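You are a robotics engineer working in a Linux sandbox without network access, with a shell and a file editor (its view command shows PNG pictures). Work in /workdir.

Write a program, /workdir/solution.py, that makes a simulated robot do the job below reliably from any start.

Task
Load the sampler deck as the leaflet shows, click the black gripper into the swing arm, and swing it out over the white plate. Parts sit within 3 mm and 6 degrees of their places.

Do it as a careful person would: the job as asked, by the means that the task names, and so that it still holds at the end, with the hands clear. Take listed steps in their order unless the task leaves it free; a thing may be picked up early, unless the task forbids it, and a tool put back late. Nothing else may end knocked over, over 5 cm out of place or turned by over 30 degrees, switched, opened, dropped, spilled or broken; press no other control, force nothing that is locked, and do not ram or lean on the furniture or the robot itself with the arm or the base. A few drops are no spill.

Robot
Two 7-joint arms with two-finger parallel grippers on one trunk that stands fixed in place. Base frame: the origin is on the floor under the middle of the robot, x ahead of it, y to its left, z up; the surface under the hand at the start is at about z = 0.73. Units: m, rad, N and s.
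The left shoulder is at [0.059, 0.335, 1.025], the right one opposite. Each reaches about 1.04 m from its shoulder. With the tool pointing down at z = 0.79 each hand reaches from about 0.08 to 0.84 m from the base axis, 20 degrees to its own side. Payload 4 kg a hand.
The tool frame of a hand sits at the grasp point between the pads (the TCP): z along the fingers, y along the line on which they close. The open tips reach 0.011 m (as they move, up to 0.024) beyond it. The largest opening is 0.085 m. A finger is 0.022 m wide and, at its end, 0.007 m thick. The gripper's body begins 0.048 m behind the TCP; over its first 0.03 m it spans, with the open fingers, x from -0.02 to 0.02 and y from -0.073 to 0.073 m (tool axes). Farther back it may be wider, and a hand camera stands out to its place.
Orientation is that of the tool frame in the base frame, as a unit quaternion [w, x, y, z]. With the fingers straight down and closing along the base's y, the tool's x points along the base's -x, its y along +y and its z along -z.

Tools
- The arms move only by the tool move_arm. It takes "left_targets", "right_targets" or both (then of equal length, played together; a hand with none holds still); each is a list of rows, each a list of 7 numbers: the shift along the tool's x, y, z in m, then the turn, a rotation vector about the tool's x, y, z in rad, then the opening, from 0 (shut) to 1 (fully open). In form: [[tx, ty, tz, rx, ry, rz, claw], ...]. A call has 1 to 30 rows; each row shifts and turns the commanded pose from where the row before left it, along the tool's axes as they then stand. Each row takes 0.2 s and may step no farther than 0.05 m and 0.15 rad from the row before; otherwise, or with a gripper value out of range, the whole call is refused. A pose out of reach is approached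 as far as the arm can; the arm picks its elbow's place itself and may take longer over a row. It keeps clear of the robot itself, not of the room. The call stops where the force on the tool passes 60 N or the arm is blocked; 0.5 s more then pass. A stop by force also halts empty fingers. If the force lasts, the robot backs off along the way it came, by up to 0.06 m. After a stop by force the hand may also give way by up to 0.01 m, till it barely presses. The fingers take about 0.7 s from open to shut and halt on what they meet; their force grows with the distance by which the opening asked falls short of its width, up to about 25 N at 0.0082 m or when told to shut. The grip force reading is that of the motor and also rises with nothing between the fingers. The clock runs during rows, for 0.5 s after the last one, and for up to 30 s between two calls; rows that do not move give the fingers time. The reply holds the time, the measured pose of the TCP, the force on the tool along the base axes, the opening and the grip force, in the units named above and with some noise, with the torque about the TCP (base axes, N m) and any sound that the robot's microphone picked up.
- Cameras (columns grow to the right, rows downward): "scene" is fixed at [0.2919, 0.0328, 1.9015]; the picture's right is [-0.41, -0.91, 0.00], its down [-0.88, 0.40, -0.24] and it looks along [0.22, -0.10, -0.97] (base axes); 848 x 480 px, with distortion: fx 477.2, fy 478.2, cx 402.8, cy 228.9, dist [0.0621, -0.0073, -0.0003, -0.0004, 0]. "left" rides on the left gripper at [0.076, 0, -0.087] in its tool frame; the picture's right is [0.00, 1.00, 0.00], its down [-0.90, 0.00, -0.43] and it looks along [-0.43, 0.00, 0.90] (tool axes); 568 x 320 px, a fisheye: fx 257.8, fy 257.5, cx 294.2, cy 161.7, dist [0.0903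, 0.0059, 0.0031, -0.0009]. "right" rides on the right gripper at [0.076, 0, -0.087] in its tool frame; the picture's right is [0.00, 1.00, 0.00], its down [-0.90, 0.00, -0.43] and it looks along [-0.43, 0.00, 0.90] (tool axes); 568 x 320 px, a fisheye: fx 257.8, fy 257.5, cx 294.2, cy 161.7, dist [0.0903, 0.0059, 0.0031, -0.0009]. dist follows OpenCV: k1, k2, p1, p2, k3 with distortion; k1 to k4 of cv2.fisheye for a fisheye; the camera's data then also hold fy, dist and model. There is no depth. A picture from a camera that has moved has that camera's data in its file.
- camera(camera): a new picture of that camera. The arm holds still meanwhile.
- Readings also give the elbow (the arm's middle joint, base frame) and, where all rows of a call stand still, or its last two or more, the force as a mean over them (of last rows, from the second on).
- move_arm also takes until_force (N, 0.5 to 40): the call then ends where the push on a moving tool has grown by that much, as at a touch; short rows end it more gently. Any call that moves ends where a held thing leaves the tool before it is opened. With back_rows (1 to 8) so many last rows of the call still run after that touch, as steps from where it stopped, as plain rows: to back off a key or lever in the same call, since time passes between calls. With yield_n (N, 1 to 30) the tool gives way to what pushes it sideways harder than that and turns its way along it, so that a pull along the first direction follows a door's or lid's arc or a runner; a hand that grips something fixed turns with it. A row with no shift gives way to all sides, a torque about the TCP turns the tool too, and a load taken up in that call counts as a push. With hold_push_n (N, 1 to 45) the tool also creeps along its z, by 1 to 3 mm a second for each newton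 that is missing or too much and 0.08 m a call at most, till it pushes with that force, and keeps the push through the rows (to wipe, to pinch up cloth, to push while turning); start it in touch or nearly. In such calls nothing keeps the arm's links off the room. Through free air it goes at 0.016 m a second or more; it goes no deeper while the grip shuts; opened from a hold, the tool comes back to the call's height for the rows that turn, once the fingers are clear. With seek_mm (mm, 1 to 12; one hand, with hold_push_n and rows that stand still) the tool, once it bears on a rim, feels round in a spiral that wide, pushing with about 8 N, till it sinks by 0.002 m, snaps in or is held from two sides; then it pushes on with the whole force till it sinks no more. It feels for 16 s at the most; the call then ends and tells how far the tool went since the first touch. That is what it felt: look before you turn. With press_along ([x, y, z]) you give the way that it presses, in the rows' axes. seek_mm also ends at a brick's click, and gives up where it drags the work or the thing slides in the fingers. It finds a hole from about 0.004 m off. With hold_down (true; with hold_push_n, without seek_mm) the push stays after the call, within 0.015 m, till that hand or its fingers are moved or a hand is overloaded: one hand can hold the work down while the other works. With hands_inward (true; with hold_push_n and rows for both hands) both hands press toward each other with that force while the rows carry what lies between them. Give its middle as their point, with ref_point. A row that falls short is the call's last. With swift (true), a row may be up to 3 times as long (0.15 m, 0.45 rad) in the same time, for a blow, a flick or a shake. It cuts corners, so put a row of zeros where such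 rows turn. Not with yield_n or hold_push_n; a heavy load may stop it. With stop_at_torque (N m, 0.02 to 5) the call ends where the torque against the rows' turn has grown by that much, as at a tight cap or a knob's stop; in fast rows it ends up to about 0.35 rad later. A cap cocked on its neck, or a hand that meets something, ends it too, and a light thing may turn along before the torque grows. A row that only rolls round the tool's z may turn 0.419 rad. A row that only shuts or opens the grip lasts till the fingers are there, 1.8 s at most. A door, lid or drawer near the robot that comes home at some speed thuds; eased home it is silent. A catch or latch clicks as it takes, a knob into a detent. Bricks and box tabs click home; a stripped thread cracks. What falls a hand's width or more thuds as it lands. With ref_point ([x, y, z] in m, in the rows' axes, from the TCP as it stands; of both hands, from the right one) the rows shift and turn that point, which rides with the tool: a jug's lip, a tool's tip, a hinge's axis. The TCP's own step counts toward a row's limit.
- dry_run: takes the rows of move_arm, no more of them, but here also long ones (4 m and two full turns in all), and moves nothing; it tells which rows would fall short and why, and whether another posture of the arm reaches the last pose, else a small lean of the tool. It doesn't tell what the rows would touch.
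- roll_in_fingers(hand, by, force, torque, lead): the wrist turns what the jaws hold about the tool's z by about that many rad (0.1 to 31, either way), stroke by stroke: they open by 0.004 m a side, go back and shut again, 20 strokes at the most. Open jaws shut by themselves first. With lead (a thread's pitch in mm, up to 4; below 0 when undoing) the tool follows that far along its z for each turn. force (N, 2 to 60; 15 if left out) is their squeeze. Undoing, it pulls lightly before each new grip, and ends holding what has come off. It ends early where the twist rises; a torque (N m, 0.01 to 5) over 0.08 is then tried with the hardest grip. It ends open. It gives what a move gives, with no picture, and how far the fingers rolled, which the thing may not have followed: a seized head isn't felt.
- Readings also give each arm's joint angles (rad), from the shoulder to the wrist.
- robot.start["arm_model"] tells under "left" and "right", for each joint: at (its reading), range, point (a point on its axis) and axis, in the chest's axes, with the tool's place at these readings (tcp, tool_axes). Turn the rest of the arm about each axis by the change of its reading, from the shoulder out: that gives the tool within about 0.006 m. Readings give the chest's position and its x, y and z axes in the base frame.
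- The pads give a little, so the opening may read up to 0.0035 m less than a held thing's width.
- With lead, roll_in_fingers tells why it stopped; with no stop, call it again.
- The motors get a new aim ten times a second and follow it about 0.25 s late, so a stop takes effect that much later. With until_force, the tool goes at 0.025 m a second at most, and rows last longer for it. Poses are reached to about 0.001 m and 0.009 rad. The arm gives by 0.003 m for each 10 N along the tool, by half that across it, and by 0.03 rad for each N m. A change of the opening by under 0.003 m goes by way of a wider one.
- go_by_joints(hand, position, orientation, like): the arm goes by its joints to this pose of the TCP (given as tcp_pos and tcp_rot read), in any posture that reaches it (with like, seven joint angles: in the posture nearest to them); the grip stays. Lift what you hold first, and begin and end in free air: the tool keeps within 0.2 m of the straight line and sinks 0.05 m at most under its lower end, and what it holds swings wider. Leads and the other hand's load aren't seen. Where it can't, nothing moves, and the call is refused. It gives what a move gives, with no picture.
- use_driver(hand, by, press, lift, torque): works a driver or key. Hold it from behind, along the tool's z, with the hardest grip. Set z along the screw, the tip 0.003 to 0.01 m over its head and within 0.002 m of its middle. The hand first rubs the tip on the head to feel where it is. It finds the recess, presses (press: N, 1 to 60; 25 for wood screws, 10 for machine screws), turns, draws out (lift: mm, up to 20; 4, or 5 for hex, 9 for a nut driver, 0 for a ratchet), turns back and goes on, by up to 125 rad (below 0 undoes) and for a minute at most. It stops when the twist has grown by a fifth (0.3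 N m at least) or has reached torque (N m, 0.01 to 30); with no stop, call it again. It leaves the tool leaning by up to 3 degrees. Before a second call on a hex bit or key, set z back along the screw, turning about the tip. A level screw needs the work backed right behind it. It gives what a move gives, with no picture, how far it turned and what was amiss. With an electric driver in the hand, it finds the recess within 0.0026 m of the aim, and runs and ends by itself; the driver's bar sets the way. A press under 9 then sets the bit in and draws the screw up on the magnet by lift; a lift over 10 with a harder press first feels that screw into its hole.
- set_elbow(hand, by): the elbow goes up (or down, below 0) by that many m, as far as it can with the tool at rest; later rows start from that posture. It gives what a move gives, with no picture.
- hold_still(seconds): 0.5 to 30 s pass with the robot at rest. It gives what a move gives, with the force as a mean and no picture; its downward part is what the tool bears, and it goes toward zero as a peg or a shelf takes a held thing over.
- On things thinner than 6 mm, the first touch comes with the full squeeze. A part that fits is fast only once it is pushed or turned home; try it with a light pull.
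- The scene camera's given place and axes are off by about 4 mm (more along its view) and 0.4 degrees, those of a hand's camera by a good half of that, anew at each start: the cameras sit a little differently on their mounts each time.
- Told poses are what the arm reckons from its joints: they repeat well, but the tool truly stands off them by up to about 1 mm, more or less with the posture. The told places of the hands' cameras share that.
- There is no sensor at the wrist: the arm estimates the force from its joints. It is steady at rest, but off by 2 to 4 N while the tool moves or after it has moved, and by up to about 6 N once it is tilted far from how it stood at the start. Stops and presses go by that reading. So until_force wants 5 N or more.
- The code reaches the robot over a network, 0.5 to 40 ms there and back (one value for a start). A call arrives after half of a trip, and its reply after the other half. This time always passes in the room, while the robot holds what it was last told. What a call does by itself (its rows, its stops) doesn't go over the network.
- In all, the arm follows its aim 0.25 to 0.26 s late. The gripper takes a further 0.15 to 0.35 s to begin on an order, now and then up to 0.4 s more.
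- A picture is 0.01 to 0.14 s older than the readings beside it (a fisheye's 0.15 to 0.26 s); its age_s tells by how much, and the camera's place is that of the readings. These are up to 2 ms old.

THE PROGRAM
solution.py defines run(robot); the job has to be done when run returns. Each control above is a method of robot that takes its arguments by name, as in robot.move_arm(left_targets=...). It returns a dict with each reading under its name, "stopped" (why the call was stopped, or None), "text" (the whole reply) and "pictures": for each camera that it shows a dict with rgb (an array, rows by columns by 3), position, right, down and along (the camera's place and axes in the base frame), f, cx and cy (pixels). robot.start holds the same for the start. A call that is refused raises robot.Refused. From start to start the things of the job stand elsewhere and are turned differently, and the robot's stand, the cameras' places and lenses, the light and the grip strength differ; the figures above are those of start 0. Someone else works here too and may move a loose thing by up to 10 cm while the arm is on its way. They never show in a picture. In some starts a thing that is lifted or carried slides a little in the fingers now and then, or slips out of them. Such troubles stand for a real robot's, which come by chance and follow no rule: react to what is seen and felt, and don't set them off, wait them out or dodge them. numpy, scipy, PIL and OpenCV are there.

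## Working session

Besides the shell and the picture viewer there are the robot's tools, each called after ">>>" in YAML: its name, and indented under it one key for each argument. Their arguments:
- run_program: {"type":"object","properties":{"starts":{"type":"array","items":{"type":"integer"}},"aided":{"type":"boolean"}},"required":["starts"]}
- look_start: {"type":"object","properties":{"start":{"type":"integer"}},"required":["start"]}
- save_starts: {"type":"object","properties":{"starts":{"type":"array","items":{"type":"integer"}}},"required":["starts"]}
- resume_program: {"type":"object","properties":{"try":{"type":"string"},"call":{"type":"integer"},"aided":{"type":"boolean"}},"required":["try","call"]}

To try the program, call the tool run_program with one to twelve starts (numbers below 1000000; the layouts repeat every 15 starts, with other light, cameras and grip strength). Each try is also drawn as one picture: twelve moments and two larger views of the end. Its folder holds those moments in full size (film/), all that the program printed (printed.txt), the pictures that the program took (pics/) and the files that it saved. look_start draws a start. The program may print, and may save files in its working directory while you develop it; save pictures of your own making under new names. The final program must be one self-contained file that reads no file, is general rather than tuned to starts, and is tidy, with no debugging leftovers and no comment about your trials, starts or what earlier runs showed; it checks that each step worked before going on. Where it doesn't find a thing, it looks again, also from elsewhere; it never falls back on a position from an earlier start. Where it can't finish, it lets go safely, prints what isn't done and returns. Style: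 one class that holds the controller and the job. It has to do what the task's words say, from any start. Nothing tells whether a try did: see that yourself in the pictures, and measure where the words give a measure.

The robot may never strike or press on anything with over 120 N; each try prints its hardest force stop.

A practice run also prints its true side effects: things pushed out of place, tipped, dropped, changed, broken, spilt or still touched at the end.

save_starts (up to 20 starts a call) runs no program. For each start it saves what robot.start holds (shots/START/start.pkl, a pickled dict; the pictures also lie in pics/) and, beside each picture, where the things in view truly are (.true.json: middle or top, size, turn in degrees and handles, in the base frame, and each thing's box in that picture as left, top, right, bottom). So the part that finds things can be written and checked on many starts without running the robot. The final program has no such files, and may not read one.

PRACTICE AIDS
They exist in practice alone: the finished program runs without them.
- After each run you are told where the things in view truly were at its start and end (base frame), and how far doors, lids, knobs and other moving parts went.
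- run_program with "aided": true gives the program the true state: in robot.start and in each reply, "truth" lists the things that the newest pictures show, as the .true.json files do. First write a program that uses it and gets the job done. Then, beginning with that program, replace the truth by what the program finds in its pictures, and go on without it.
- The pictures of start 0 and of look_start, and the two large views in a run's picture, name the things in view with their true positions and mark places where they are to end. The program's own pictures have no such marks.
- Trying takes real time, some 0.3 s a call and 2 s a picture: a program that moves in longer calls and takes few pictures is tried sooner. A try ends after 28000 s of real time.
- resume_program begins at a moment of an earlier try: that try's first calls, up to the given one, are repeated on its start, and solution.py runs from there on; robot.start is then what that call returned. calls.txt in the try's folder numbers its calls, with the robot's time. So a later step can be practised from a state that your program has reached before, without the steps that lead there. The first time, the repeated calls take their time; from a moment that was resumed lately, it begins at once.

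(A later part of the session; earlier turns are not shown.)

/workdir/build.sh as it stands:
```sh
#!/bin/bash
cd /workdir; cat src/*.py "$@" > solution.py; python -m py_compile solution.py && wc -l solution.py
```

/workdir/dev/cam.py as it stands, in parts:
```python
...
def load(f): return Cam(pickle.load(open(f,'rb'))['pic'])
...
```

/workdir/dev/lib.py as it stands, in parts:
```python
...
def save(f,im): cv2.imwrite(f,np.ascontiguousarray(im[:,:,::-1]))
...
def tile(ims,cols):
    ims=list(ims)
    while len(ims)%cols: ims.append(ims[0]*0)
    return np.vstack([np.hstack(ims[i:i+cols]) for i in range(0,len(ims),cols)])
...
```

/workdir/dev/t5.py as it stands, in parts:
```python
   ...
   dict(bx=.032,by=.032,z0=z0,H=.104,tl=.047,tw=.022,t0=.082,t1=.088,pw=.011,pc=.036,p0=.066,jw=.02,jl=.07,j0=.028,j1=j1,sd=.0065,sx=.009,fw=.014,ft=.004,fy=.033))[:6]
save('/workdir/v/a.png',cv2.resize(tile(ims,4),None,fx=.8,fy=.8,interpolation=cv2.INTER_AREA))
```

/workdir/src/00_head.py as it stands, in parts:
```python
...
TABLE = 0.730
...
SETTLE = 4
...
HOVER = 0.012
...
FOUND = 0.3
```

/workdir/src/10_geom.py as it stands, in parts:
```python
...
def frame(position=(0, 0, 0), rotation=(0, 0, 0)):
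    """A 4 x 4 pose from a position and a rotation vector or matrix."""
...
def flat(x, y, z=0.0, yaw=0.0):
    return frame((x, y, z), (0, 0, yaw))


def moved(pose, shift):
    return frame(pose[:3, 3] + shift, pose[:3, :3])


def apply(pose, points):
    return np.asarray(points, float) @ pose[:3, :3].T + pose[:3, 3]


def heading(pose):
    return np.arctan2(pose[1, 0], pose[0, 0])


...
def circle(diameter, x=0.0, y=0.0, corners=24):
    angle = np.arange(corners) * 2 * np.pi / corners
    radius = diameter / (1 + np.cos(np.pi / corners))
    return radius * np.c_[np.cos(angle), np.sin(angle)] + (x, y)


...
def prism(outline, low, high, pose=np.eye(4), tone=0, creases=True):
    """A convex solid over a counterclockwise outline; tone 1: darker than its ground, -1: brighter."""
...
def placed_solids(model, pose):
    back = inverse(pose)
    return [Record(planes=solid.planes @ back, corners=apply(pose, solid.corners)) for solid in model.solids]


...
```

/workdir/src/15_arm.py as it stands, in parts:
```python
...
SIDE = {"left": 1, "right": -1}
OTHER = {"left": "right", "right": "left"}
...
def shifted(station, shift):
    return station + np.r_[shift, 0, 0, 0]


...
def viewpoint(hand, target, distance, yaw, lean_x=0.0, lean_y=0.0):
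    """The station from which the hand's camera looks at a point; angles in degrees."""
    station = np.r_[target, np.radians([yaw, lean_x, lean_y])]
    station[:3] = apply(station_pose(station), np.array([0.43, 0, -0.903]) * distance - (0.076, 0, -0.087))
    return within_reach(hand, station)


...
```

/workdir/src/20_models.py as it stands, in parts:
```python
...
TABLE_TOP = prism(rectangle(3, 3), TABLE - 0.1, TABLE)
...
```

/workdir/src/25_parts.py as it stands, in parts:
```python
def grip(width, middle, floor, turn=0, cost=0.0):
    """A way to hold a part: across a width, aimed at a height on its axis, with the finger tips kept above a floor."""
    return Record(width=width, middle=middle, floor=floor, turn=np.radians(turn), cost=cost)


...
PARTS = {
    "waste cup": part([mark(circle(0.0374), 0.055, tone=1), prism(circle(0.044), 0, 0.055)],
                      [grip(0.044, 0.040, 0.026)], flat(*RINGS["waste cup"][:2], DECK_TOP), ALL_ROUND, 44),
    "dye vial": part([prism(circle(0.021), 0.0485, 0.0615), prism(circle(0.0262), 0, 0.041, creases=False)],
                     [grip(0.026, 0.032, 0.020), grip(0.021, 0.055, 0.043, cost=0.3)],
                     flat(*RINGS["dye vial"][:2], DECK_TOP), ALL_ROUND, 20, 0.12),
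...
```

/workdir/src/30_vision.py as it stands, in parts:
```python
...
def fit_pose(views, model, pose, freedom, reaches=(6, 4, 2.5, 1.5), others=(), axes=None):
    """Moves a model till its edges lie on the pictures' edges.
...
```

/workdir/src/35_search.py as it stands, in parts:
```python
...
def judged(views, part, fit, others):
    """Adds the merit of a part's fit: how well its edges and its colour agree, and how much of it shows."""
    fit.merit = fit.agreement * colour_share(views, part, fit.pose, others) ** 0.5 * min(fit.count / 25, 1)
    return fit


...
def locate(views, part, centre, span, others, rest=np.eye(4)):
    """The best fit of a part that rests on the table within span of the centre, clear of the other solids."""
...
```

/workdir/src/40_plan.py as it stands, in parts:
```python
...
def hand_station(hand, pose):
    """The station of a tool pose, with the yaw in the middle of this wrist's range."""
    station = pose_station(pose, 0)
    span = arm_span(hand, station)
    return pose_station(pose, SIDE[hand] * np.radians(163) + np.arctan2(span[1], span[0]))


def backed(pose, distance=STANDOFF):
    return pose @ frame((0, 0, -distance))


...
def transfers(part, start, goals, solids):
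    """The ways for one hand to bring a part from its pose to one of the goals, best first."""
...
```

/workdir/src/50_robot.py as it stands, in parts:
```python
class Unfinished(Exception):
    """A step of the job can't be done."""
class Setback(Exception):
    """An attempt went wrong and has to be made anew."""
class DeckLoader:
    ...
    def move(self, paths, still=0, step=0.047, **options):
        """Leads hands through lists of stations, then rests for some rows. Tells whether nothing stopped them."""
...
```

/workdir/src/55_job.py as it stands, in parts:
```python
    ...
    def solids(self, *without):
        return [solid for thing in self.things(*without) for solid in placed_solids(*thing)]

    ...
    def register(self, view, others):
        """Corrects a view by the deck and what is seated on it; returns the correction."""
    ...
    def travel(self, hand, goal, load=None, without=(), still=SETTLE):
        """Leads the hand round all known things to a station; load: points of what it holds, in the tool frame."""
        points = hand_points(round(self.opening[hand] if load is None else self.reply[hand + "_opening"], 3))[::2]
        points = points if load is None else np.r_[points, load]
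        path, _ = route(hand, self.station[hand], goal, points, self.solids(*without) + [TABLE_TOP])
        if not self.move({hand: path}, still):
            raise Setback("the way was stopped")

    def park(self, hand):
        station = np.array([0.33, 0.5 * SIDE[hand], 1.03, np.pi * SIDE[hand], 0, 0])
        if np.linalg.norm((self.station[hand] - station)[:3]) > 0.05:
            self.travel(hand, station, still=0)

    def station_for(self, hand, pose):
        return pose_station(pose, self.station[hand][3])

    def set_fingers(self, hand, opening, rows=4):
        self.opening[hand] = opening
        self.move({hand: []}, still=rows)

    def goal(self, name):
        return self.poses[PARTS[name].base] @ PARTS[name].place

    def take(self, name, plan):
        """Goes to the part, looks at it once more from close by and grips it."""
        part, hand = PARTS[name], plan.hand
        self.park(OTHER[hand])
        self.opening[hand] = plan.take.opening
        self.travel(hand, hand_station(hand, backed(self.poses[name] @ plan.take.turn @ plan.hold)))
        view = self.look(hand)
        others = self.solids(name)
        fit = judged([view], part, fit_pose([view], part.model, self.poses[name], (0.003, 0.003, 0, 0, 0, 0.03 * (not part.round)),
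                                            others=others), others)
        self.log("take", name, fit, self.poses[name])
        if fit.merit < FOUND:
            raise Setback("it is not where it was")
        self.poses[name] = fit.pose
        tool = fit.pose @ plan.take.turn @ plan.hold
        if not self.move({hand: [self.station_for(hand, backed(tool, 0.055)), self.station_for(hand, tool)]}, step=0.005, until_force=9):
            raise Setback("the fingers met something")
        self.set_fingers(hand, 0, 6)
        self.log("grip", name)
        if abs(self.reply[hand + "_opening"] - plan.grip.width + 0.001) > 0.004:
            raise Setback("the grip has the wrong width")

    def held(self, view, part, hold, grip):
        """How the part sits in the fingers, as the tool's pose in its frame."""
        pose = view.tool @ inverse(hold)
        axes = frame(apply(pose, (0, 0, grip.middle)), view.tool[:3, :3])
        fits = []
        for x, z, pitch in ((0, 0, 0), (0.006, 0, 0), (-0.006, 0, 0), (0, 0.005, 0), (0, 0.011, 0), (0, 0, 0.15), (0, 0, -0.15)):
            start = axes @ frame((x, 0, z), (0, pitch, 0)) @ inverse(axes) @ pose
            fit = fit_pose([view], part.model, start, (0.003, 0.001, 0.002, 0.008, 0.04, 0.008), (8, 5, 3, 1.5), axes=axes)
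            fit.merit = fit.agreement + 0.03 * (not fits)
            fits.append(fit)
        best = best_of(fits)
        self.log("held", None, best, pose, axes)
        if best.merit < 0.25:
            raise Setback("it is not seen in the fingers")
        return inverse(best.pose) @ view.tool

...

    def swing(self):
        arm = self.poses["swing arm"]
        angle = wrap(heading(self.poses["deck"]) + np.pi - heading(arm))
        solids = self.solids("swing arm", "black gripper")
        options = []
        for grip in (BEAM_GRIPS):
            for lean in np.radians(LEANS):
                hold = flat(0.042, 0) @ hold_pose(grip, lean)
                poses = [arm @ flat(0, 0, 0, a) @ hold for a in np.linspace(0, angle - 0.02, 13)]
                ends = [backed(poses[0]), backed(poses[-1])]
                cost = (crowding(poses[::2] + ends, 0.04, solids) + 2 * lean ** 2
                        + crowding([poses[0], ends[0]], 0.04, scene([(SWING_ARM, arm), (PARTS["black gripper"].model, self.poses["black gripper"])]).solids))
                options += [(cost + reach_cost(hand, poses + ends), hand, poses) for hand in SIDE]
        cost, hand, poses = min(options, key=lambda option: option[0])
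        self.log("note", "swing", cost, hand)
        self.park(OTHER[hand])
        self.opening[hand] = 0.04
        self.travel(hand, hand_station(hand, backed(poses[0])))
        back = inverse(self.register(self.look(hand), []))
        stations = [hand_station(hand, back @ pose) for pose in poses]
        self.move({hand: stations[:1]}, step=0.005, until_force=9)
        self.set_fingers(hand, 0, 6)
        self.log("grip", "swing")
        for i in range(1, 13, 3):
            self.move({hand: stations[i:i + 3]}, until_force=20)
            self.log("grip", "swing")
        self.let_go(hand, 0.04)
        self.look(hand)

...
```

View /workdir/start0/pics/000_scene.png

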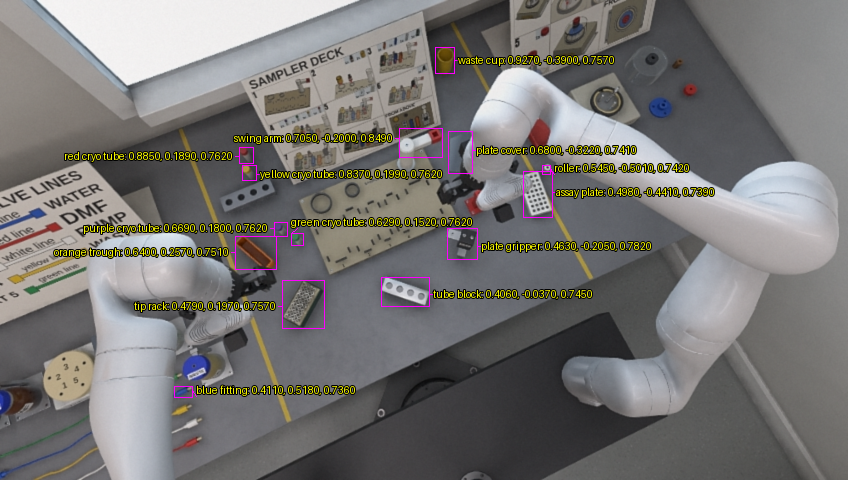

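View /workdir/runs/012_start0/film.png

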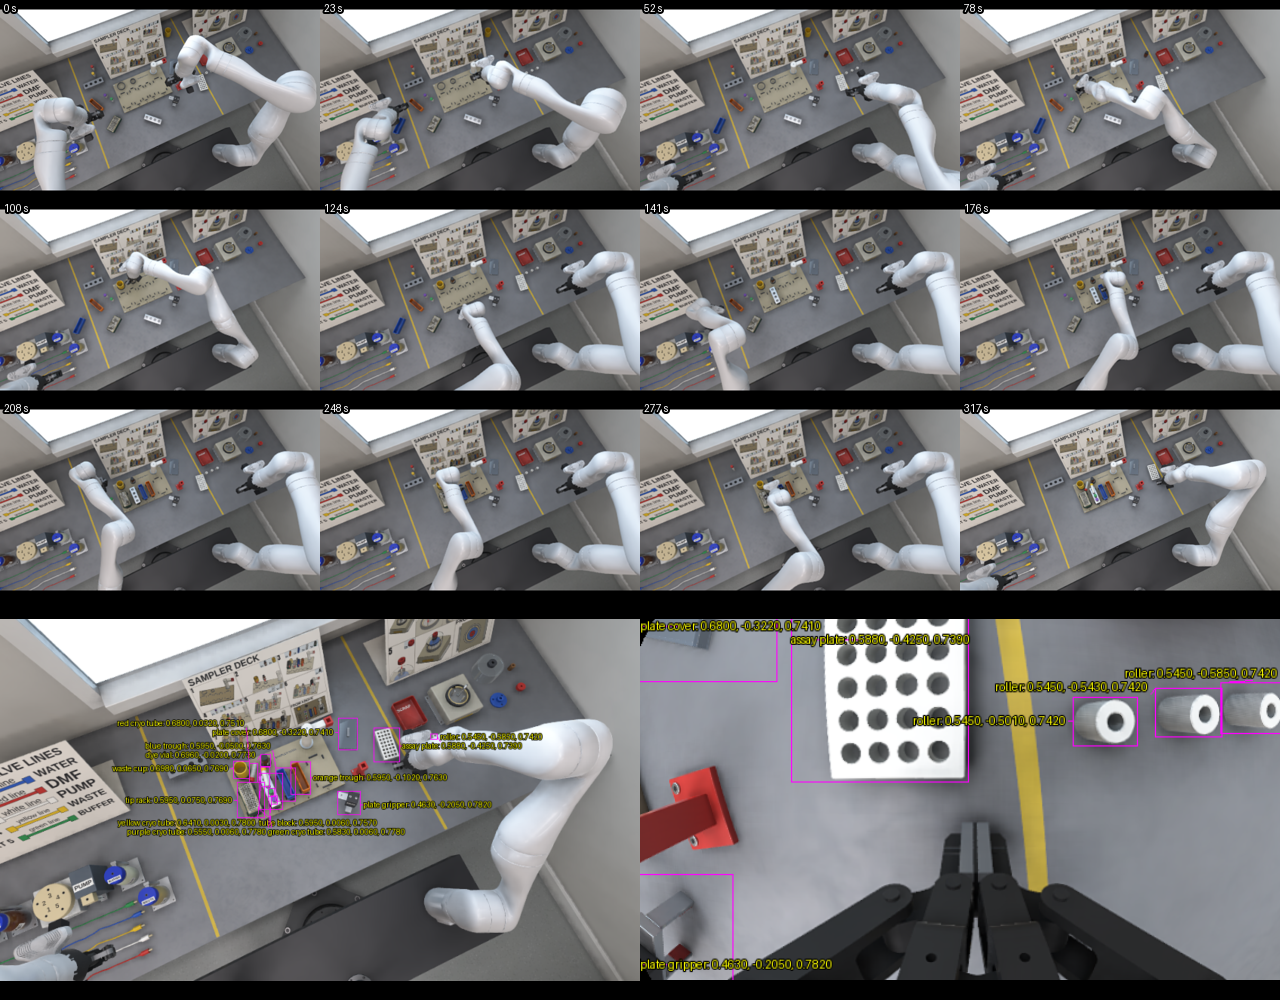

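```bash
cd /workdir && head -90 runs/012_start0/log.txt; cat runs/012_start0/printed.txt | tail -20; tail -8 runs/012_start0/calls.txt | cut -c1-300; ls runs/012_start0/film runs/012_start0/pics | head -30
```

```text
[25 32s] ===== waste cup right w 0.044 turn 0 lean 38 cost 1.8 [60.0, 60.0]
[28 56s] take v17 [-0.6, 0.4, 0.0] [0.0, 0.0, 0.0] agr 0.89 n84
[30 62s] grip F[-2.2, 0.4, -0.3] op0.0437 g24.5
[33 72s] held v18 [-0.5, 0.7, -0.2] [0.0, 0.1, 0.0] agr 0.78 n34
[33 72s] align [-1.2, 0.3, -3.8, 2.4, -2.2, -8.1] reg [1.0, 0.5, 0.6] [0.1, -0.1, -0.0]
[35 76s] seat [0.6, 0.3, 1.0, -0.9, 1.1, 1.8] F[-2.0, -0.5, 4.1] op0.0437 g24.6
[38 80s] inspect v19 [0.6, 0.6, 1.3] [0.3, -0.1, -0.0] agr 0.95 n84
[38 80s] inspect v19 [0.7, 0.6, 0.0] [0.0, 0.0, -0.0] agr 0.88 n84
[38 80s] ===== dye vial right w 0.026 turn 0 lean 10 cost 1.1 [42.0, 42.0]
[40 87s] take v20 [0.8, -0.0, 0.0] [0.0, 0.0, 0.0] agr 0.59 n78
[42 93s] grip F[-1.7, -0.5, 1.2] op0.0276 g24.7
[45 100s] held v21 [0.4, 0.8, -0.8] [-0.4, 0.5, -0.1] agr 0.64 n46
[45 100s] align [-0.2, 0.9, -1.7, -0.4, -13.3, -2.1] reg [0.2, -0.2, -0.3] [0.2, -0.2, -0.1]
[47 102s] seat [0.2, 0.5, 0.5, -2.0, -0.7, 0.2] F[-1.2, -0.3, 4.3] op0.0276 g24.7
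[50 107s] inspect v22 [1.3, -0.8, 0.5] [-1.0, -1.4, -0.0] agr 0.66 n79
[50 107s] inspect v22 [-0.3, 0.1, 0.0] [0.0, 0.0, -0.0] agr 0.45 n78
[50 107s] ===== tube block left w 0.034 turn 0 lean 0 cost 1.0 [50.0, 50.0]
[53 117s] take v23 [0.7, -0.5, 0.0] [0.0, 0.0, 0.0] agr 0.76 n165
[55 123s] grip F[1.1, -0.5, 0.6] op0.0341 g24.8
[58 127s] held v24 [-0.2, 1.5, 0.8] [-0.0, -0.2, 0.1] agr 0.55 n139
[58 127s] align [0.5, 0.6, 2.5, -2.9, 6.9, 3.9] reg [-0.2, 1.2, 0.0] [0.0, 0.1, 0.0]
[60 128s]     move_arm ["stopped in row 7 (left hand): the force on the tool changed by as much as was asked; the commanded pose now lies on the row's line, as far along as the tool got"]
[60 130s] seat [0.1, -0.2, 3.3, 2.9, 3.1, 2.1] F[0.7, -0.1, -1.8] op0.0341 g24.3
[63 135s] inspect v25 [0.3, 0.2, 0.7] [0.2, 0.1, -0.1] agr 0.77 n165
[63 135s] inspect v25 [0.1, 0.1, 0.0] [0.0, 0.0, -0.1] agr 0.75 n165
[63 135s] ===== blue trough left w 0.028 turn 0 lean -10 cost 2.1 [44.0, 37.0]
[65 138s] take v26 [-0.3, -0.5, 0.0] [0.0, 0.0, -0.3] agr 0.66 n155
[67 144s] grip F[0.7, 0.3, 2.7] op0.0279 g24.6
[70 150s] held v27 [-3.4, 0.5, -0.2] [0.1, -0.7, 0.2] agr 0.54 n106
[70 150s] align [-1.6, 0.0, -1.4, 1.4, -17.5, -1.2] reg [-0.7, -0.6, -0.0] [0.2, 0.0, 0.1]
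[72 154s] seat [2.1, 0.8, 0.5, 0.6, 7.5, -0.6] F[4.4, -0.3, 1.8] op0.0279 g24.6
[75 158s] inspect v28 [0.5, 0.2, -0.8] [-0.6, -0.5, -0.0] agr 0.78 n155
[75 158s] inspect v28 [-0.1, 0.6, 0.0] [0.0, 0.0, 0.1] agr 0.74 n155
[75 158s] ===== orange trough left w 0.028 turn 0 lean 10 cost 2.1 [44.0, 37.0]
[78 166s] take v29 [0.3, -0.4, 0.0] [0.0, 0.0, -0.3] agr 0.88 n126
[80 172s] grip F[1.3, -0.2, -0.1] op0.0279 g24.7
[83 176s] held v30 [0.3, 0.9, 0.5] [0.0, -0.7, 0.1] agr 0.65 n120
[83 176s] align [-0.8, 0.2, 0.2, 1.1, 8.2, 3.2] reg [-0.1, 0.6, 0.2] [-0.1, 0.1, 0.1]
[85 179s] seat [0.0, -0.5, -0.1, 2.9, -8.2, 1.2] F[1.1, 0.1, 2.9] op0.0279 g24.8
[88 184s] inspect v31 [-0.1, -0.3, 0.6] [-0.0, 0.3, 0.0] agr 0.89 n126
[88 184s] inspect v31 [-0.0, -0.3, 0.0] [0.0, 0.0, 0.0] agr 0.88 n126
[88 184s] ===== tip rack left w 0.05 turn 0 lean 0 cost 1.6 [66.0, 59.0]
[90 187s] take v32 [-0.8, -0.4, 0.0] [0.0, 0.0, 0.1] agr 0.67 n420
[92 193s] grip F[-0.3, -0.3, 0.1] op0.0499 g25.0
[95 197s] held v33 [-0.1, 0.9, -0.1] [-1.3, -0.1, -0.0] agr 0.44 n368
[95 197s] align [0.1, -0.7, -0.2, -2.5, 1.1, 22.5] reg [-0.1, 1.2, 0.1] [-0.0, 0.1, 0.0]
[97 200s] seat [0.1, 0.4, 0.4, 2.5, -5.1, -4.5] F[-0.8, -1.1, 3.1] op0.0499 g24.3
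[100 204s] inspect v34 [-0.3, 0.2, 0.2] [0.2, -0.1, -0.1] agr 0.70 n420
[100 204s] inspect v34 [-0.5, 0.1, 0.0] [0.0, 0.0, -0.1] agr 0.69 n420
[100 204s] ===== purple tube left w 0.018 turn 0 lean 0 cost 1.2 [34.0, 34.0]
[102 208s] take v35 [0.8, -0.2, 0.0] [0.0, 0.0, 0.0] agr 0.71 n73
[104 214s] grip F[-0.4, 0.1, 1.0] op0.018 g24.7
[107 220s] held v36 [1.3, 0.1, -1.8] [0.1, 4.8, 0.0] agr 0.64 n51
[107 220s] align [-0.2, -0.1, -2.4, 0.5, -19.8, 85.5] reg [0.2, 0.5, 0.5] [-0.1, 0.1, -0.0]
[109 222s] held v37 [-0.1, -0.2, -0.2] [0.2, -7.0, 0.0] agr 0.59 n49
[109 222s] align [-0.6, 0.8, -0.1, -0.5, 33.4, -122.8] reg [0.4, 0.4, 0.5] [-0.0, 0.1, 0.1]
[111 224s] held v38 [0.1, 0.2, 0.3] [0.3, 0.3, 0.0] agr 0.74 n48
[111 224s] align [0.2, 0.1, -0.1, 0.1, -7.2, 4.5] reg [0.2, 0.8, 0.4] [-0.1, 0.1, 0.0]
[113 228s] seat [-0.2, 0.6, 0.3, -0.1, -0.7, 1.6] F[-0.7, -0.9, 3.7] op0.018 g24.5
[116 233s] inspect v39 [-0.2, -0.2, -0.3] [0.1, 0.2, -0.0] agr 0.81 n48
[116 233s] inspect v39 [0.0, -0.4, 0.0] [0.0, 0.0, 0.0] agr 0.82 n48
[116 233s] ===== green tube left w 0.018 turn 0 lean 0 cost 1.3 [34.0, 34.0]
[118 238s] take v40 [0.0, 0.0, 0.0] [0.0, 0.0, 0.0] agr 0.48 n74
[120 244s] grip F[-0.4, -0.6, 1.9] op0.0177 g24.9
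[123 248s] held v41 [0.0, 1.2, 0.4] [-0.1, -1.1, -0.0] agr 0.85 n48
[123 248s] align [0.0, -0.5, 0.8, -0.1, 24.5, 6.7] reg [-0.2, 0.7, -0.4] [-0.1, 0.1, 0.0]
[125 253s] seat [1.1, -0.9, -1.5, -1.9, -2.5, 1.2] F[-2.0, 0.3, 5.9] op0.0177 g24.9
[128 258s] inspect v42 [1.0, 0.2, -0.9] [0.4, 0.3, 0.0] agr 0.84 n48
[128 258s] inspect v42 [1.7, -0.2, 0.0] [0.0, 0.0, -0.0] agr 0.85 n47
[128 258s] ===== yellow tube left w 0.018 turn 0 lean 20 cost 2.0 [34.0, 34.0]
[130 262s] take v43 [0.6, -0.3, 0.0] [0.0, 0.0, 0.0] agr 0.83 n24
[132 268s] grip F[1.1, 0.3, -2.0] op0.018 g24.7
[135 272s] held v44 [6.9, -0.0, 1.0] [0.0, -4.8, 0.0] agr 0.74 n36
[135 272s] align [-8.5, 0.2, -1.1, -0.3, 83.0, 0.5] reg [-0.5, 0.8, -0.0] [-0.1, -0.1, 0.0]
[137 274s] held v45 [0.2, 0.3, 0.7] [0.1, 1.1, 0.0] agr 0.75 n42
[137 274s] align [0.1, 0.4, 0.5, 0.5, -19.3, -1.9] reg [-0.3, 0.9, 0.0] [-0.1, -0.1, -0.0]
[139 276s]     move_arm ["stopped in row 6 (left hand): the force on the tool changed by as much as was asked; the commanded pose now lies on the row's line, as far along as the tool got"]
[139 277s] seat [0.7, 0.4, 25.8, -0.5, -1.1, -0.1] F[1.5, -0.7, 0.9] op0.018 g25.2
[142 281s] inspect v46 [1.1, -0.3, -0.3] [0.2, 0.4, -0.0] agr 0.46 n34
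[142 281s] inspect v46 [1.2, -0.4, 0.0] [0.0, 0.0, -0.0] agr 0.46 n32
[142 281s] ===== red tube left w 0.018 turn 0 lean 30 cost 2.4 [34.0, 34.0]
[144 285s] take v47 [0.5, -0.3, 0.0] [0.0, 0.0, 0.0] agr 0.76 n52
[146 291s] grip F[0.8, -0.6, 0.7] op0.0177 g24.7
[149 296s] held v48 [-0.3, 1.0, 0.8] [-0.0, -0.4, -0.0] agr 0.91 n25
[149 296s] align [-1.2, 1.4, -3.0, -1.4, 5.6, 4.5] reg [-0.5, 0.8, 0.1] [-0.1, -0.0, -0.0]
[151 298s]     move_arm ["stopped in row 7 (left hand): the force on the tool changed by as much as was asked; the commanded pose now lies on the row's line, as far along as the tool got"]
[151 300s] seat [4.5, -1.3, 36.9, 5.6, 21.6, -7.4] F[-1.0, 0.7, 0.1] op0.0177 g24.5
[154 304s] inspect v49 [1.2, -0.8, 0.1] [0.3, 0.4, -0.0] agr 0.28 n37
[154 304s] inspect v49 [0.4, -0.5, 0.0] [0.0, 0.0, -0.0] agr 0.19 n37
[154 304s] ===== assay plate right w 0.054 turn 0 lean 10 cost 2.5 [70.0, 70.0]
Traceback (most recent call last):
  File "solution.py", line 1106, in run
    try: d.run()
         ~~~~~^^
  File "solution.py", line 1060, in run
    self.install(name)
    ~~~~~~~~~~~~^^^^^^
  File "solution.py", line 1021, in install
    self.take(name, plan)
    ~~~~~~~~~^^^^^^^^^^^^
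  File "solution.py", line 949, in take
    raise Setback("the grip has the wrong width")
<run_path>.Setback: the grip has the wrong width

152 301.6 s move_arm
153 303.8 s move_arm
154 303.8 s camera
155 307.1 s move_arm
156 310.4 s move_arm
157 310.4 s camera
158 313.9 s move_arm
159 316.8 s move_arm
runs/012_start0/film:
00_0s.png
01_23s.png
02_52s.png
03_78s.png
04_100s.png
05_124s.png
06_141s.png
07_176s.png
08_208s.png
09_248s.png
10_277s.png
11_317s.png

runs/012_start0/pics:
000_left.json
000_left.png
000_right.json
000_right.png
000_scene.json
000_scene.png
004_left.json
004_left.png
005_right.json
005_right.png
008_left.json
008_left.png
009_right.json
009_right.png
011_left.json
```

```bash
cd /workdir && cat >> dev/lib.py <<'E'
def runview(run,n):
    d=pickle.load(open(f'/workdir/runs/{run}/v{n:03}.pkl','rb')); v=Record(**d['view']); v.image=cv2.GaussianBlur(v.rgb.astype(np.float32),(0,0),0.6); v.name=f'{run}/{n}'; v.d=d
    return v
E
cat > dev/pv.py <<'E'
import sys; exec(open('/workdir/dev/lib.py').read())
run=sys.argv[1]; ims=[]
for n in sys.argv[2:]:
    v=runview(run,int(n)); im=v.rgb.copy(); cv2.putText(im,n,(3,14),0,.5,(255,255,0),1); ims.append(im)
save('/workdir/v/a.png',tile(ims,min(len(ims),2 if len(ims)<=4 else 3)))
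E
python dev/pv.py 012_start0 44 45 46 48; cat runs/012_start1/log.txt | cut -c1-400; python - <<'E'
import pickle,glob
f=sorted(glob.glob('/workdir/shots/*/start.pkl'))[0]
s=pickle.load(open(f,'rb')); print(f, s.keys()); 
import pprint; pprint.pprint(s['arm_model'],width=200)
E
```

```text
[25 32s] ===== waste cup right w 0.044 turn 0 lean 20 cost 1.0 [60.0, 60.0]
[28 55s] take v17 [-0.2, -0.5, 0.0] [0.0, 0.0, 0.0] agr 0.89 n48
[30 61s] grip F[-0.8, 2.4, 0.3] op0.0432 g21.6
[33 66s] held v18 [-0.2, 0.6, -0.2] [-0.1, 0.4, -0.0] agr 0.81 n57
[33 66s] align [0.1, -0.6, 1.3, -0.4, -6.9, -3.5] reg [0.1, 0.6, -0.4] [0.0, -0.1, 0.0]
[35 69s] seat [0.4, 0.7, 0.5, 0.4, 0.4, -1.3] F[0.1, 0.8, 5.2] op0.0432 g21.0
[38 73s] inspect v19 [0.2, 0.2, 0.6] [-0.0, 0.0, 0.0] agr 0.86 n48
[38 73s] inspect v19 [0.1, 0.2, 0.0] [0.0, 0.0, -0.0] agr 0.84 n48
[38 73s] ===== dye vial left w 0.026 turn 0 lean 10 cost 1.1 [42.0, 42.0]
[40 81s]     move_arm ['left hand out of reach, approached as far as the arm can: row 20 (row 20: joint 1 at its end (1 is at the shoulder); short by 0.027 m and 0.14 rad)']
[40 87s] Traceback (most recent call last):
  File "solution.py", line 1106, in run
    try: d.run()
         ~~~~~^^
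  File "solution.py", line 1060, in run
    self.install(name)
    ~~~~~~~~~~~~^^^^^^
  File "solution.py", line 1021, in install
    self.take(name, plan)
    ~~~~~~~~~^^^^^^^^^^^^
  File "solution.py", line 934, in take
    self.travel(hand, hand_station(hand, backed(self.poses[name] @ plan.take.turn @ plan.hold)))
    ~~~~~~~~~~~^^^^^^^^^^^^^^^^^^^^^^^^^^^^^^^^^^^^^^^^^^^^^^^^^^^^^^^^^^^^^^^^^^^^^^^^^^^^^^^^^
  File "solution.py", line 912, in travel
    raise Setback("the way was stopped")
<run_path>.Setback: the way was stopped

/workdir/shots/0/start.pkl dict_keys(['stopped', 'text', 'time_s', 'left_tcp_pos', 'left_tcp_rot', 'left_wrist_force', 'left_moment', 'left_opening', 'left_grip_force', 'left_joint angles', 'left_elbow', 'right_tcp_pos', 'right_tcp_rot', 'right_wrist_force', 'right_moment', 'right_opening', 'right_grip_force', 'right_joint angles', 'right_elbow', 'chest position', 'chest axes', 'pictures', 'arm_model'])
{'left': {'at': [-0.09669, 0.32376, -0.41277, 1.4111, 0.12898, 1.43257, 2.82743],
          'axis': [[0.0, 0.0, -1.0], [-0.0966, 0.9953, 0.0], [0.3167, 0.0307, 0.948], [0.29, 0.9485, -0.1276], [0.942, -0.3064, -0.137], [0.3093, 0.951, -0.0002], [0.0006, -0.0004, -1.0]],
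          'point': [[0.06, 0.33, -0.1284], [0.0595, 0.3353, 0.0], [0.1255, 0.3482, 0.1994], [0.1903, 0.3486, 0.3997], [0.3848, 0.2787, 0.372], [0.4845, 0.246, 0.3575], [0.4845, 0.2458, 0.19]],
          'range': [[-3.05433, 3.05433], [-2.19911, 2.19911], [-3.05433, 3.05433], [0.03491, 2.53073], [-3.05433, 3.05433], [-2.04204, 2.04204], [-3.05433, 3.05433]],
          'slides': [False, False, False, False, False, False, False],
          'tcp': [0.4846, 0.2457, 0.048],
          'tool_axes': [[-1.0, 0.0004, -0.0006], [0.0004, 1.0, -0.0004], [0.0006, -0.0004, -1.0]]},
 'right': {'at': [-0.33388, 0.51801, -0.97512, 1.39522, 0.42586, 1.44827, 2.51223],
           'axis': [[0.0, 0.0, 1.0], [0.3278, 0.9448, 0.0], [-0.4679, 0.1623, -0.8688], [-0.4955, 0.7658, 0.4099], [-0.8023, -0.5843, 0.1218], [-0.5887, 0.8083, -0.0001], [-0.0003, -0.0002, 1.0]],
           'point': [[0.06, -0.33, -0.1284],
                     [0.0582, -0.3351, 0.0],
                     [0.1546, -0.3752, 0.1828],
                     [0.2499, -0.4045, 0.3682],
                     [0.4139, -0.2778, 0.3454],
                     [0.4988, -0.2158, 0.3325],
                     [0.4988, -0.2156, 0.165]],
           'range': [[-3.05433, 3.05433], [-2.19911, 2.19911], [-3.05433, 3.05433], [0.03491, 2.53073], [-3.05433, 3.05433], [-2.04204, 2.04204], [-3.05433, 3.05433]],
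           'slides': [False, False, False, False, False, False, False],
           'tcp': [0.4988, -0.2156, 0.023],
           'tool_axes': [[-1.0, -0.0001, -0.0003], [-0.0001, 1.0, 0.0002], [0.0003, 0.0002, -1.0]]}}
```

View /workdir/v/a.png

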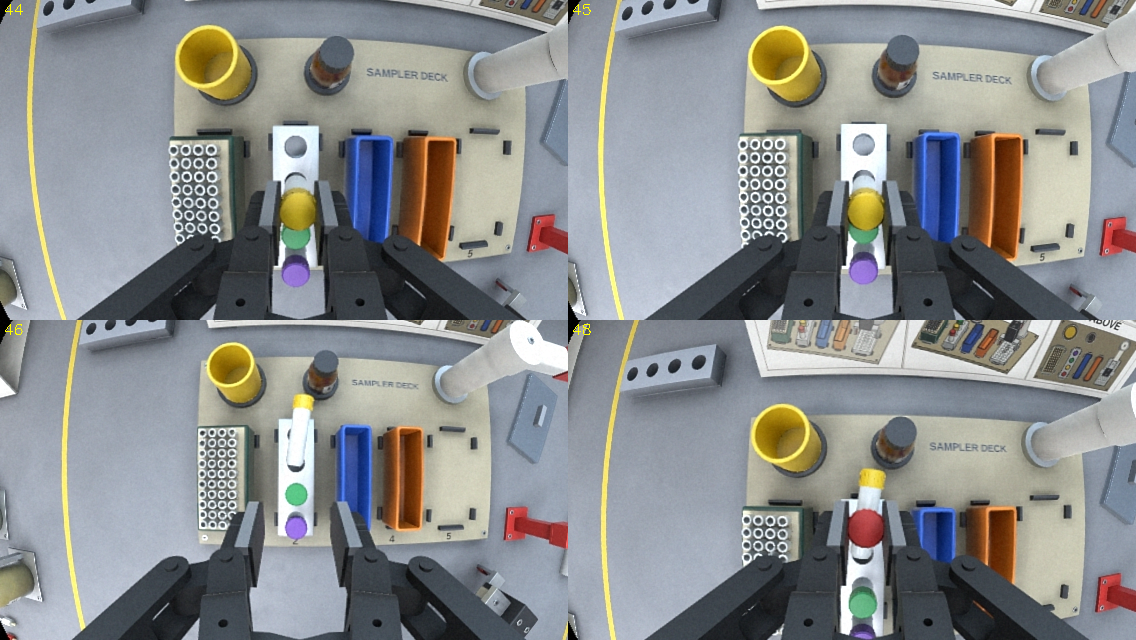

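```bash
cd /workdir && cat > dev/zv.py <<'E'
import sys; exec(open('/workdir/dev/lib.py').read())
run=sys.argv[1]; x0,y0,w,h=map(int,sys.argv[2].split(',')); ims=[]
for n in sys.argv[3:]:
    v=runview(run,int(n)); k=400/h; im=cv2.resize(v.rgb[y0:y0+h,x0:x0+w],None,fx=k,fy=k,interpolation=cv2.INTER_CUBIC); cv2.putText(im,n,(3,14),0,.5,(255,255,0),1); ims.append(im)
save('/workdir/v/a.png',tile(ims,min(len(ims),max(1,int(1500/(w*400/h))))))
E
python dev/zv.py 012_start0 255,120,80,110 36 37 38 41 44 45 48 39 42 46; cat shots/0/pics/000_scene.true.json | head -c 1500
```

```text
{"time_s": 0.0, "things": [{"name": "tip rack", "centre": [0.479, 0.197, 0.757], "size": [0.05, 0.1, 0.055], "yaw": 39.0, "tilt": 0, "foot_top_z": [0.73, 0.785], "box": [282, 280, 324, 328]}, {"name": "tube block", "centre": [0.406, -0.037, 0.745], "size": [0.034, 0.112, 0.03], "yaw": -43.0, "tilt": 0, "foot_top_z": [0.73, 0.76], "box": [381, 277, 429, 306]}, {"name": "blue trough", "centre": [0.559, 0.398, 0.751], "size": [0.028, 0.1, 0.042], "yaw": -135.0, "tilt": 0, "foot_top_z": [0.73, 0.772]}, {"name": "orange trough", "centre": [0.64, 0.257, 0.751], "size": [0.028, 0.1, 0.042], "yaw": -64.0, "tilt": 0, "foot_top_z": [0.73, 0.772], "box": [235, 236, 276, 269]}, {"name": "assay plate", "centre": [0.498, -0.441, 0.739], "size": [0.054, 0.108, 0.018], "yaw": -98.0, "tilt": 0, "foot_top_z": [0.73, 0.748], "box": [523, 171, 552, 217]}, {"name": "plate cover", "centre": [0.68, -0.322, 0.741], "size": [0.059, 0.113, 0.022], "yaw": -118.0, "tilt": 0, "foot_top_z": [0.73, 0.752], "box": [448, 131, 472, 173]}, {"name": "dye vial", "centre": [0.72, -0.433, 0.761], "size": [0.028, 0.028, 0.062], "yaw": 23.0, "tilt": 0, "foot_top_z": [0.73, 0.792]}, {"name": "waste cup", "centre": [0.927, -0.39, 0.757], "size":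 [0.044, 0.044, 0.055], "yaw": 35.0, "tilt": 0, "foot_top_z": [0.73, 0.785], "box": [435, 47, 454, 73]}, {"name": "red cryo tube", "centre": [0.885, 0.189, 0.762], "size": [0.018, 0.018, 0.065], "yaw": 45.0, "tilt": 0, "foot_top_z": [0.73, 0.795], "box": [239, 147, 253, 163]}, 
```

View /workdir/v/a.png

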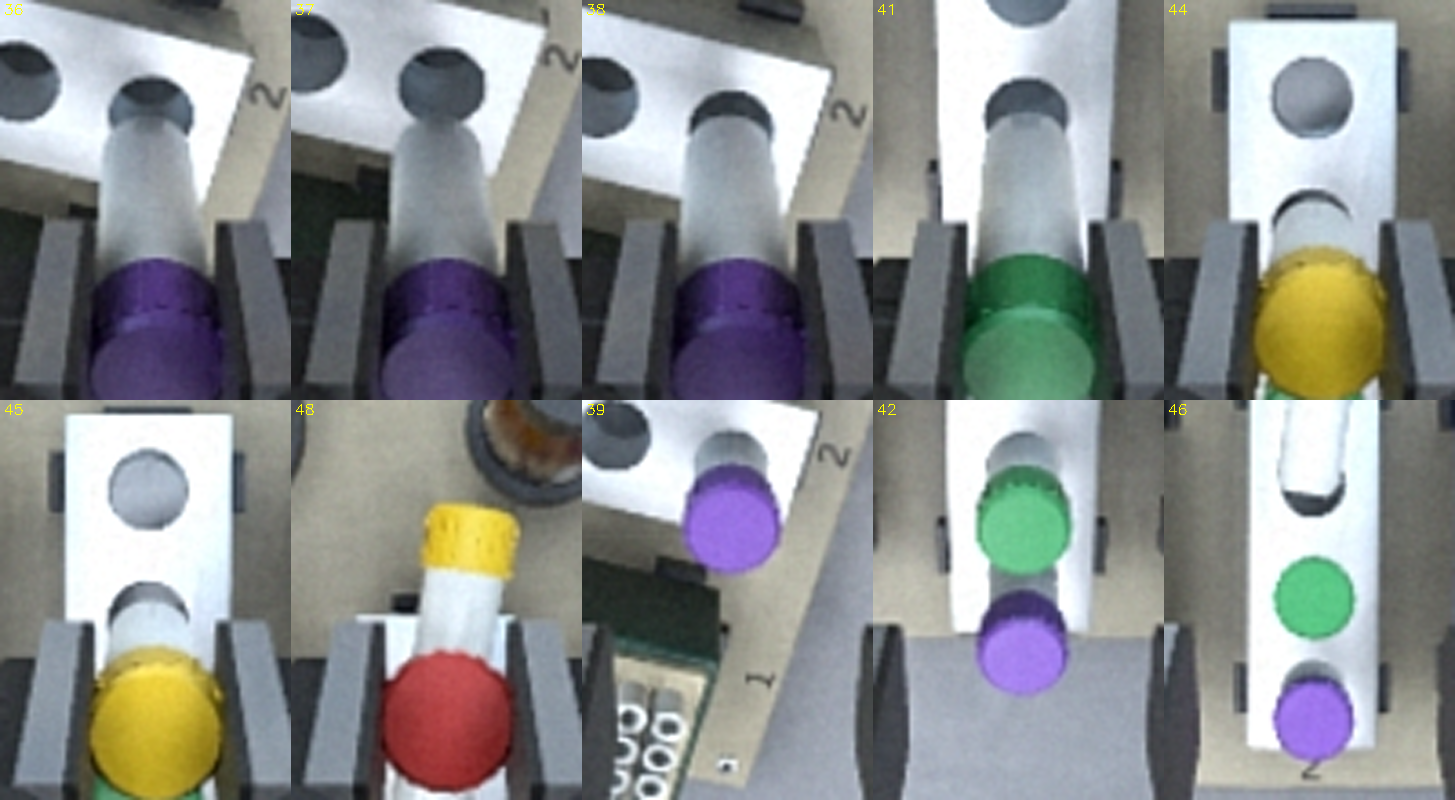

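```bash
cd /workdir
python - <<'E'
import re
s=open('src/55_job.py').read()
head=s[:s.index("    def goal(self, name):")]
tail=s[s.index("    def swing(self):"):]
mid='''    def goal(self, name):
        return self.poses[PARTS[name].base] @ PARTS[name].place

    def holding(self, hand):
        return self.opening[hand] == 0 and self.reply[hand + "_opening"] > 0.003

    def take(self, name, plan):
        """Goes to the part, looks at it once more from close by and grips it; returns the tool's pose in its frame."""
        part, hand = PARTS[name], plan.hand
        others = self.solids(name)
        self.park(OTHER[hand])
        self.opening[hand] = plan.take.opening
        self.travel(hand, hand_station(hand, backed(self.poses[name] @ plan.take.turn @ plan.hold)))
        view = self.look(hand)
        fit = fit_pose([view], part.model, self.poses[name], (0.003, 0.003, 0, 0, 0, 0.03 * (not part.round)), others=others)
        self.log("take", name, fit, self.poses[name])
        if judged([view], part, fit, others).merit < FOUND:
            raise Setback("it is not where it was")
        self.poses[name] = fit.pose
        tool = fit.pose @ plan.take.turn @ plan.hold
        self.move({hand: [self.station_for(hand, backed(tool, 0.055))]}, step=0.01)
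        if not self.press(hand, self.station_for(hand, tool), 0.005):
            raise Setback("the fingers met something")
        self.set_fingers(hand, 0, 6)
        self.log("grip", name)
        if abs(self.reply[hand + "_opening"] - plan.grip.width) > 0.003:
            raise Setback("the grip has the wrong width")
        view = self.look(hand)
        fit = fit_held(view, part, plan.grip, plan.hold, (0.0015, 0.001, 0.0005, 0.004, 0.004, 0.006), (4, 2.5, 1.5))
        self.log("held", name, fit, view.tool @ inverse(plan.hold), view.tool)
        return fit.hold

    def press(self, hand, station, step):
        """Moves gently to a station; one stop may be noise in the force, a second one is a touch."""
        return any(self.move({hand: [station]}, step=step, until_force=force) for force in (8, 10))

    def carry(self, name, plan, hold):
        """Brings the gripped part over its place and lines it up there; returns the tool's pose for seating it."""
        part, hand = PARTS[name], plan.hand
        up = (0, 0, part.depth + HOVER)
        if not self.move({hand: [shifted(self.station[hand], (0, 0, 0.007 + HOVER))]}, step=0.012):
            raise Setback("lifting was stopped")
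        tool = self.goal(name) @ plan.leave.turn @ hold
        self.travel(hand, hand_station(hand, moved(tool, up)), apply(inverse(hold), part.points), [name])
        for _ in range(3):
            view = self.look(hand)
            fit = fit_held(view, part, plan.grip, hold, (0.0004, 0.0004, 0.0004, 0.003, 0.004, 0.003), (2, 1.5))
            self.log("held", name, fit, view.tool @ inverse(hold), view.tool)
            hold = fit.hold
            others = placed_solids(part.model, view.tool @ inverse(hold))
            correction = self.register(view, others)
            turn = plan.leave.turn
            if part.round:
                turn = flat(0, 0, 0, heading(inverse(self.goal(name)) @ view.tool @ inverse(hold)))
            tool = inverse(correction) @ self.goal(name) @ turn @ hold
            change = self.station_for(hand, moved(tool, up)) - self.station[hand]
            self.log("align", name, change, correction, view)
            if np.linalg.norm(change[:3]) < 0.004 and np.linalg.norm(change[3:]) < 0.03:
                break
            self.move({hand: [self.station[hand] + change]}, still=SETTLE, step=0.01)
        return tool

    def seat(self, name, plan, tool):
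        """Lowers the part till it bears on its place."""
        part, hand = PARTS[name], plan.hand
        station = self.station_for(hand, tool)
        self.move({hand: [shifted(station, (0, 0, part.depth + 0.004))]}, still=2, step=0.01)
        self.press(hand, shifted(station, (0, 0, -0.001)), 0.002)
        self.log("seat", name, self.station[hand] - station)
        if part.base == "swing arm":
            for force in (15, 25, 35):
                self.move({hand: [shifted(station, (0, 0, -0.008))]}, step=0.001, until_force=force)
                self.log("seat", name, self.station[hand] - station)

    def let_go(self, hand, opening):
        self.set_fingers(hand, opening, 5)
        self.move({hand: [self.station_for(hand, backed(self.tool(hand)))]}, still=SETTLE, step=0.02)

    def inspect(self, name, view):
        """Looks where the part has come to rest; tells whether that is its place."""
        part, goal = PARTS[name], self.goal(name)
        self.register(view, placed_solids(part.model, goal))
        others = self.solids(name, "deck")
        fit = fit_pose([view], part.model, goal, (0.002, 0.002, 0.002, 0.02, 0.02, 0.02 * (not part.round)), (5, 3, 1.5), others)
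        self.log("inspect", name, judged([view], part, fit, others), goal)
        fit = fit_pose([view], part.model, goal, (0.001, 0.001, 0, 0, 0, 0.02 * (not part.round)), (3, 1.5), others)
        self.log("inspect", name, judged([view], part, fit, others), goal)
        self.poses[name] = fit.pose
        return True

    def find_again(self, name, hand):
        """Looks for a part round the place where it was last, then all over the table."""
        part, last = PARTS[name], self.poses.pop(name)[:3, 3]
        views = []
        for yaw, lean_x, lean_y in ((180, 25, 0), (125, 10, -15), (235, 10, 15)):
            self.travel(hand, viewpoint(hand, last, 0.34, SIDE[hand] * yaw, lean_x, SIDE[hand] * lean_y))
            views.append(self.look(hand))
        fit = locate(views, part, last[:2], (0.16, 0.16), self.solids())
        self.log("note", name, "again", fit.merit)
        if fit.merit < FOUND:
            raise Unfinished(f"the {name} was not found")
        self.poses[name] = fit.pose

    def install(self, name):
        for _ in range(4):
            plan = transfers(PARTS[name], self.poses[name], [self.goal(name)], self.solids(name) + [TABLE_TOP])[0]
            self.log("plan", name, plan)
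            try:
                hold = self.take(name, plan)
                tool = self.carry(name, plan, hold)
                self.seat(name, plan, tool)
                self.let_go(plan.hand, plan.leave.opening)
                if self.inspect(name, self.look(plan.hand)):
                    self.seated.append(name)
                    return
            except Setback as setback:
                self.log("note", name, setback)
                self.poses[name] = frame((*self.station[plan.hand][:2], TABLE))
                self.let_go(plan.hand, plan.take.opening)
                self.find_again(name, plan.hand)

'''
open('src/55_job.py','w').write(head+mid+tail)

s=open('src/35_search.py').read()
s+='''

def fit_held(view, part, grip, hold, freedom, reaches):
    """Fits a part that is in the fingers; hold is the tool's pose in the part's frame, freedom is in the tool's axes."""
    pose = view.tool @ inverse(hold)
    axes = frame(apply(pose, (0, 0, grip.middle)), view.tool[:3, :3])
    fit = judged([view], part, fit_pose([view], part.model, pose, freedom, reaches, axes=axes), ())
    fit.hold = inverse(fit.pose) @ view.tool
    return fit
'''
open('src/35_search.py','w').write(s)
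s=open('src/25_parts.py').read()
s=s.replace("prism(circle(0.0262), 0, 0.041, creases=False)]","prism(circle(0.0275), 0, 0.041, creases=False)]").replace("grip(0.026, 0.032, 0.020)","grip(0.028, 0.032, 0.020)")
open('src/25_parts.py','w').write(s)
E
cat > dev/hooks.py <<'E'


import pickle, time, traceback
def _mm(x): return np.round(np.asarray(x)*1000,1).tolist()
def _diff(a,b,axes=None):
    R=np.eye(3) if axes is None else axes[:3,:3]; o=b[:3,3] if axes is None else axes[:3,3]; d=a@inverse(b)
    return f"{_mm(R.T@(apply(d,o)-o))} {np.round(np.degrees(R.T@Rotation.from_matrix(d[:3,:3]).as_rotvec()),1).tolist()}"
_TN=lambda n:{'black gripper':'plate gripper'}.get(n,n.replace(' tube',' cryo tube'))
class Dev(DeckLoader):
    def __init__(s,robot):
        s.f=open('log.txt','w'); s.j=open('joints.txt','w'); s.n=0; s.hand='left'; s.truth={}; s.fresh={}; s.calls=0; s.extra=None
        class R:
            start=robot.start; Refused=robot.Refused
            def __getattr__(_,k):
                def call(**kw):
                    r=getattr(robot,k)(**kw); s.calls+=1
                    if r.get('truth') is not None and k=='camera':
                        s.fresh={t['name']:t for t in r['truth']}; s.truth.update(s.fresh)
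                    odd=[x[:230] for x in r['text'].split('\n') if any(w in x.lower() for w in('sound','click','thud','reach','stopp','sank','heard','left the'))]
                    if odd and k!='dry_run': s.say('   ',k,odd)
                    if 'left_joint angles' in r: print(s.calls,k,*(x for h in SIDE for x in (r[h+'_tcp_pos'],r[h+'_joint angles'],r[h+'_elbow'])),file=s.j,flush=True)
                    return r
                return call
        super().__init__(R())
    def say(s,*a): print(f"[{s.calls} {s.reply['time_s']:.0f}s]",*a,file=s.f,flush=True)
    def look(s,hand):
        v=super().look(hand); s.n+=1; s.hand=hand
        pickle.dump(dict(view={k:x for k,x in vars(v).items() if k!='image'},poses=s.poses,seated=s.seated,truth=s.truth,fresh=s.fresh,extra=s.extra),open(f'v{s.n:03}.pkl','wb')); return v
    def true(s,name,pose,axes=None):
        t=s.fresh.get(_TN(name))
        if not t: return ''
        c=PARTS[name].model.corners; c=apply(pose,(c.min(0)+c.max(0))/2); R=np.eye(3) if axes is None else axes[:3,:3]
        return f"TRUE-est {np.round((t['centre']-c)@R*1000).astype(int).tolist()} tilt {t['tilt']}"
    def log(s,kind,name,*a):
        h=s.hand; r=s.reply; F=f"F{r[h+'_wrist_force']} op{r[h+'_opening']} g{r[h+'_grip_force']}"
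        if kind=='plan':
            p=a[0]; s.extra=(name,vars(p.grip),p.hold); s.say('=====',name,p.hand,'w',p.grip.width,'turn',round(np.degrees(p.grip.turn)),'lean %.0f cost %.1f'%(np.degrees(np.arccos(np.clip(-p.hold[2,2],-1,1)))*np.sign(p.hold[2,0]),p.cost),_mm([p.take.opening,p.leave.opening]))
        elif kind in('take','held','inspect'): s.say(kind,f'v{s.n}',_diff(a[0].pose,*a[1:]),'agr %.2f m %.2f n%d'%(a[0].agreement,getattr(a[0],'merit',-1),a[0].count),s.true(name,a[0].pose,*a[2:]))
        elif kind=='grip': s.say(kind,F)
        elif kind=='align': s.say(kind,_mm(a[0]),'reg',_diff(a[1]@a[2].tool,a[2].tool))
        elif kind=='seat': s.say(kind,_mm(a[0]),F)
        else: s.say(kind,name,*a)
def run(robot):
    d=Dev(robot)
    try: d.run()
    except Exception: print(traceback.format_exc()[-400:]); d.say(traceback.format_exc()[-900:])
E
sed -i 's/station = np.array(\[0.33, 0.5 \* SIDE\[hand\], 1.03,/station = np.array([0.38, 0.55 * SIDE[hand], 1.0,/' src/55_job.py
./build.sh dev/hooks.py
```

```text
1144 solution.py
```

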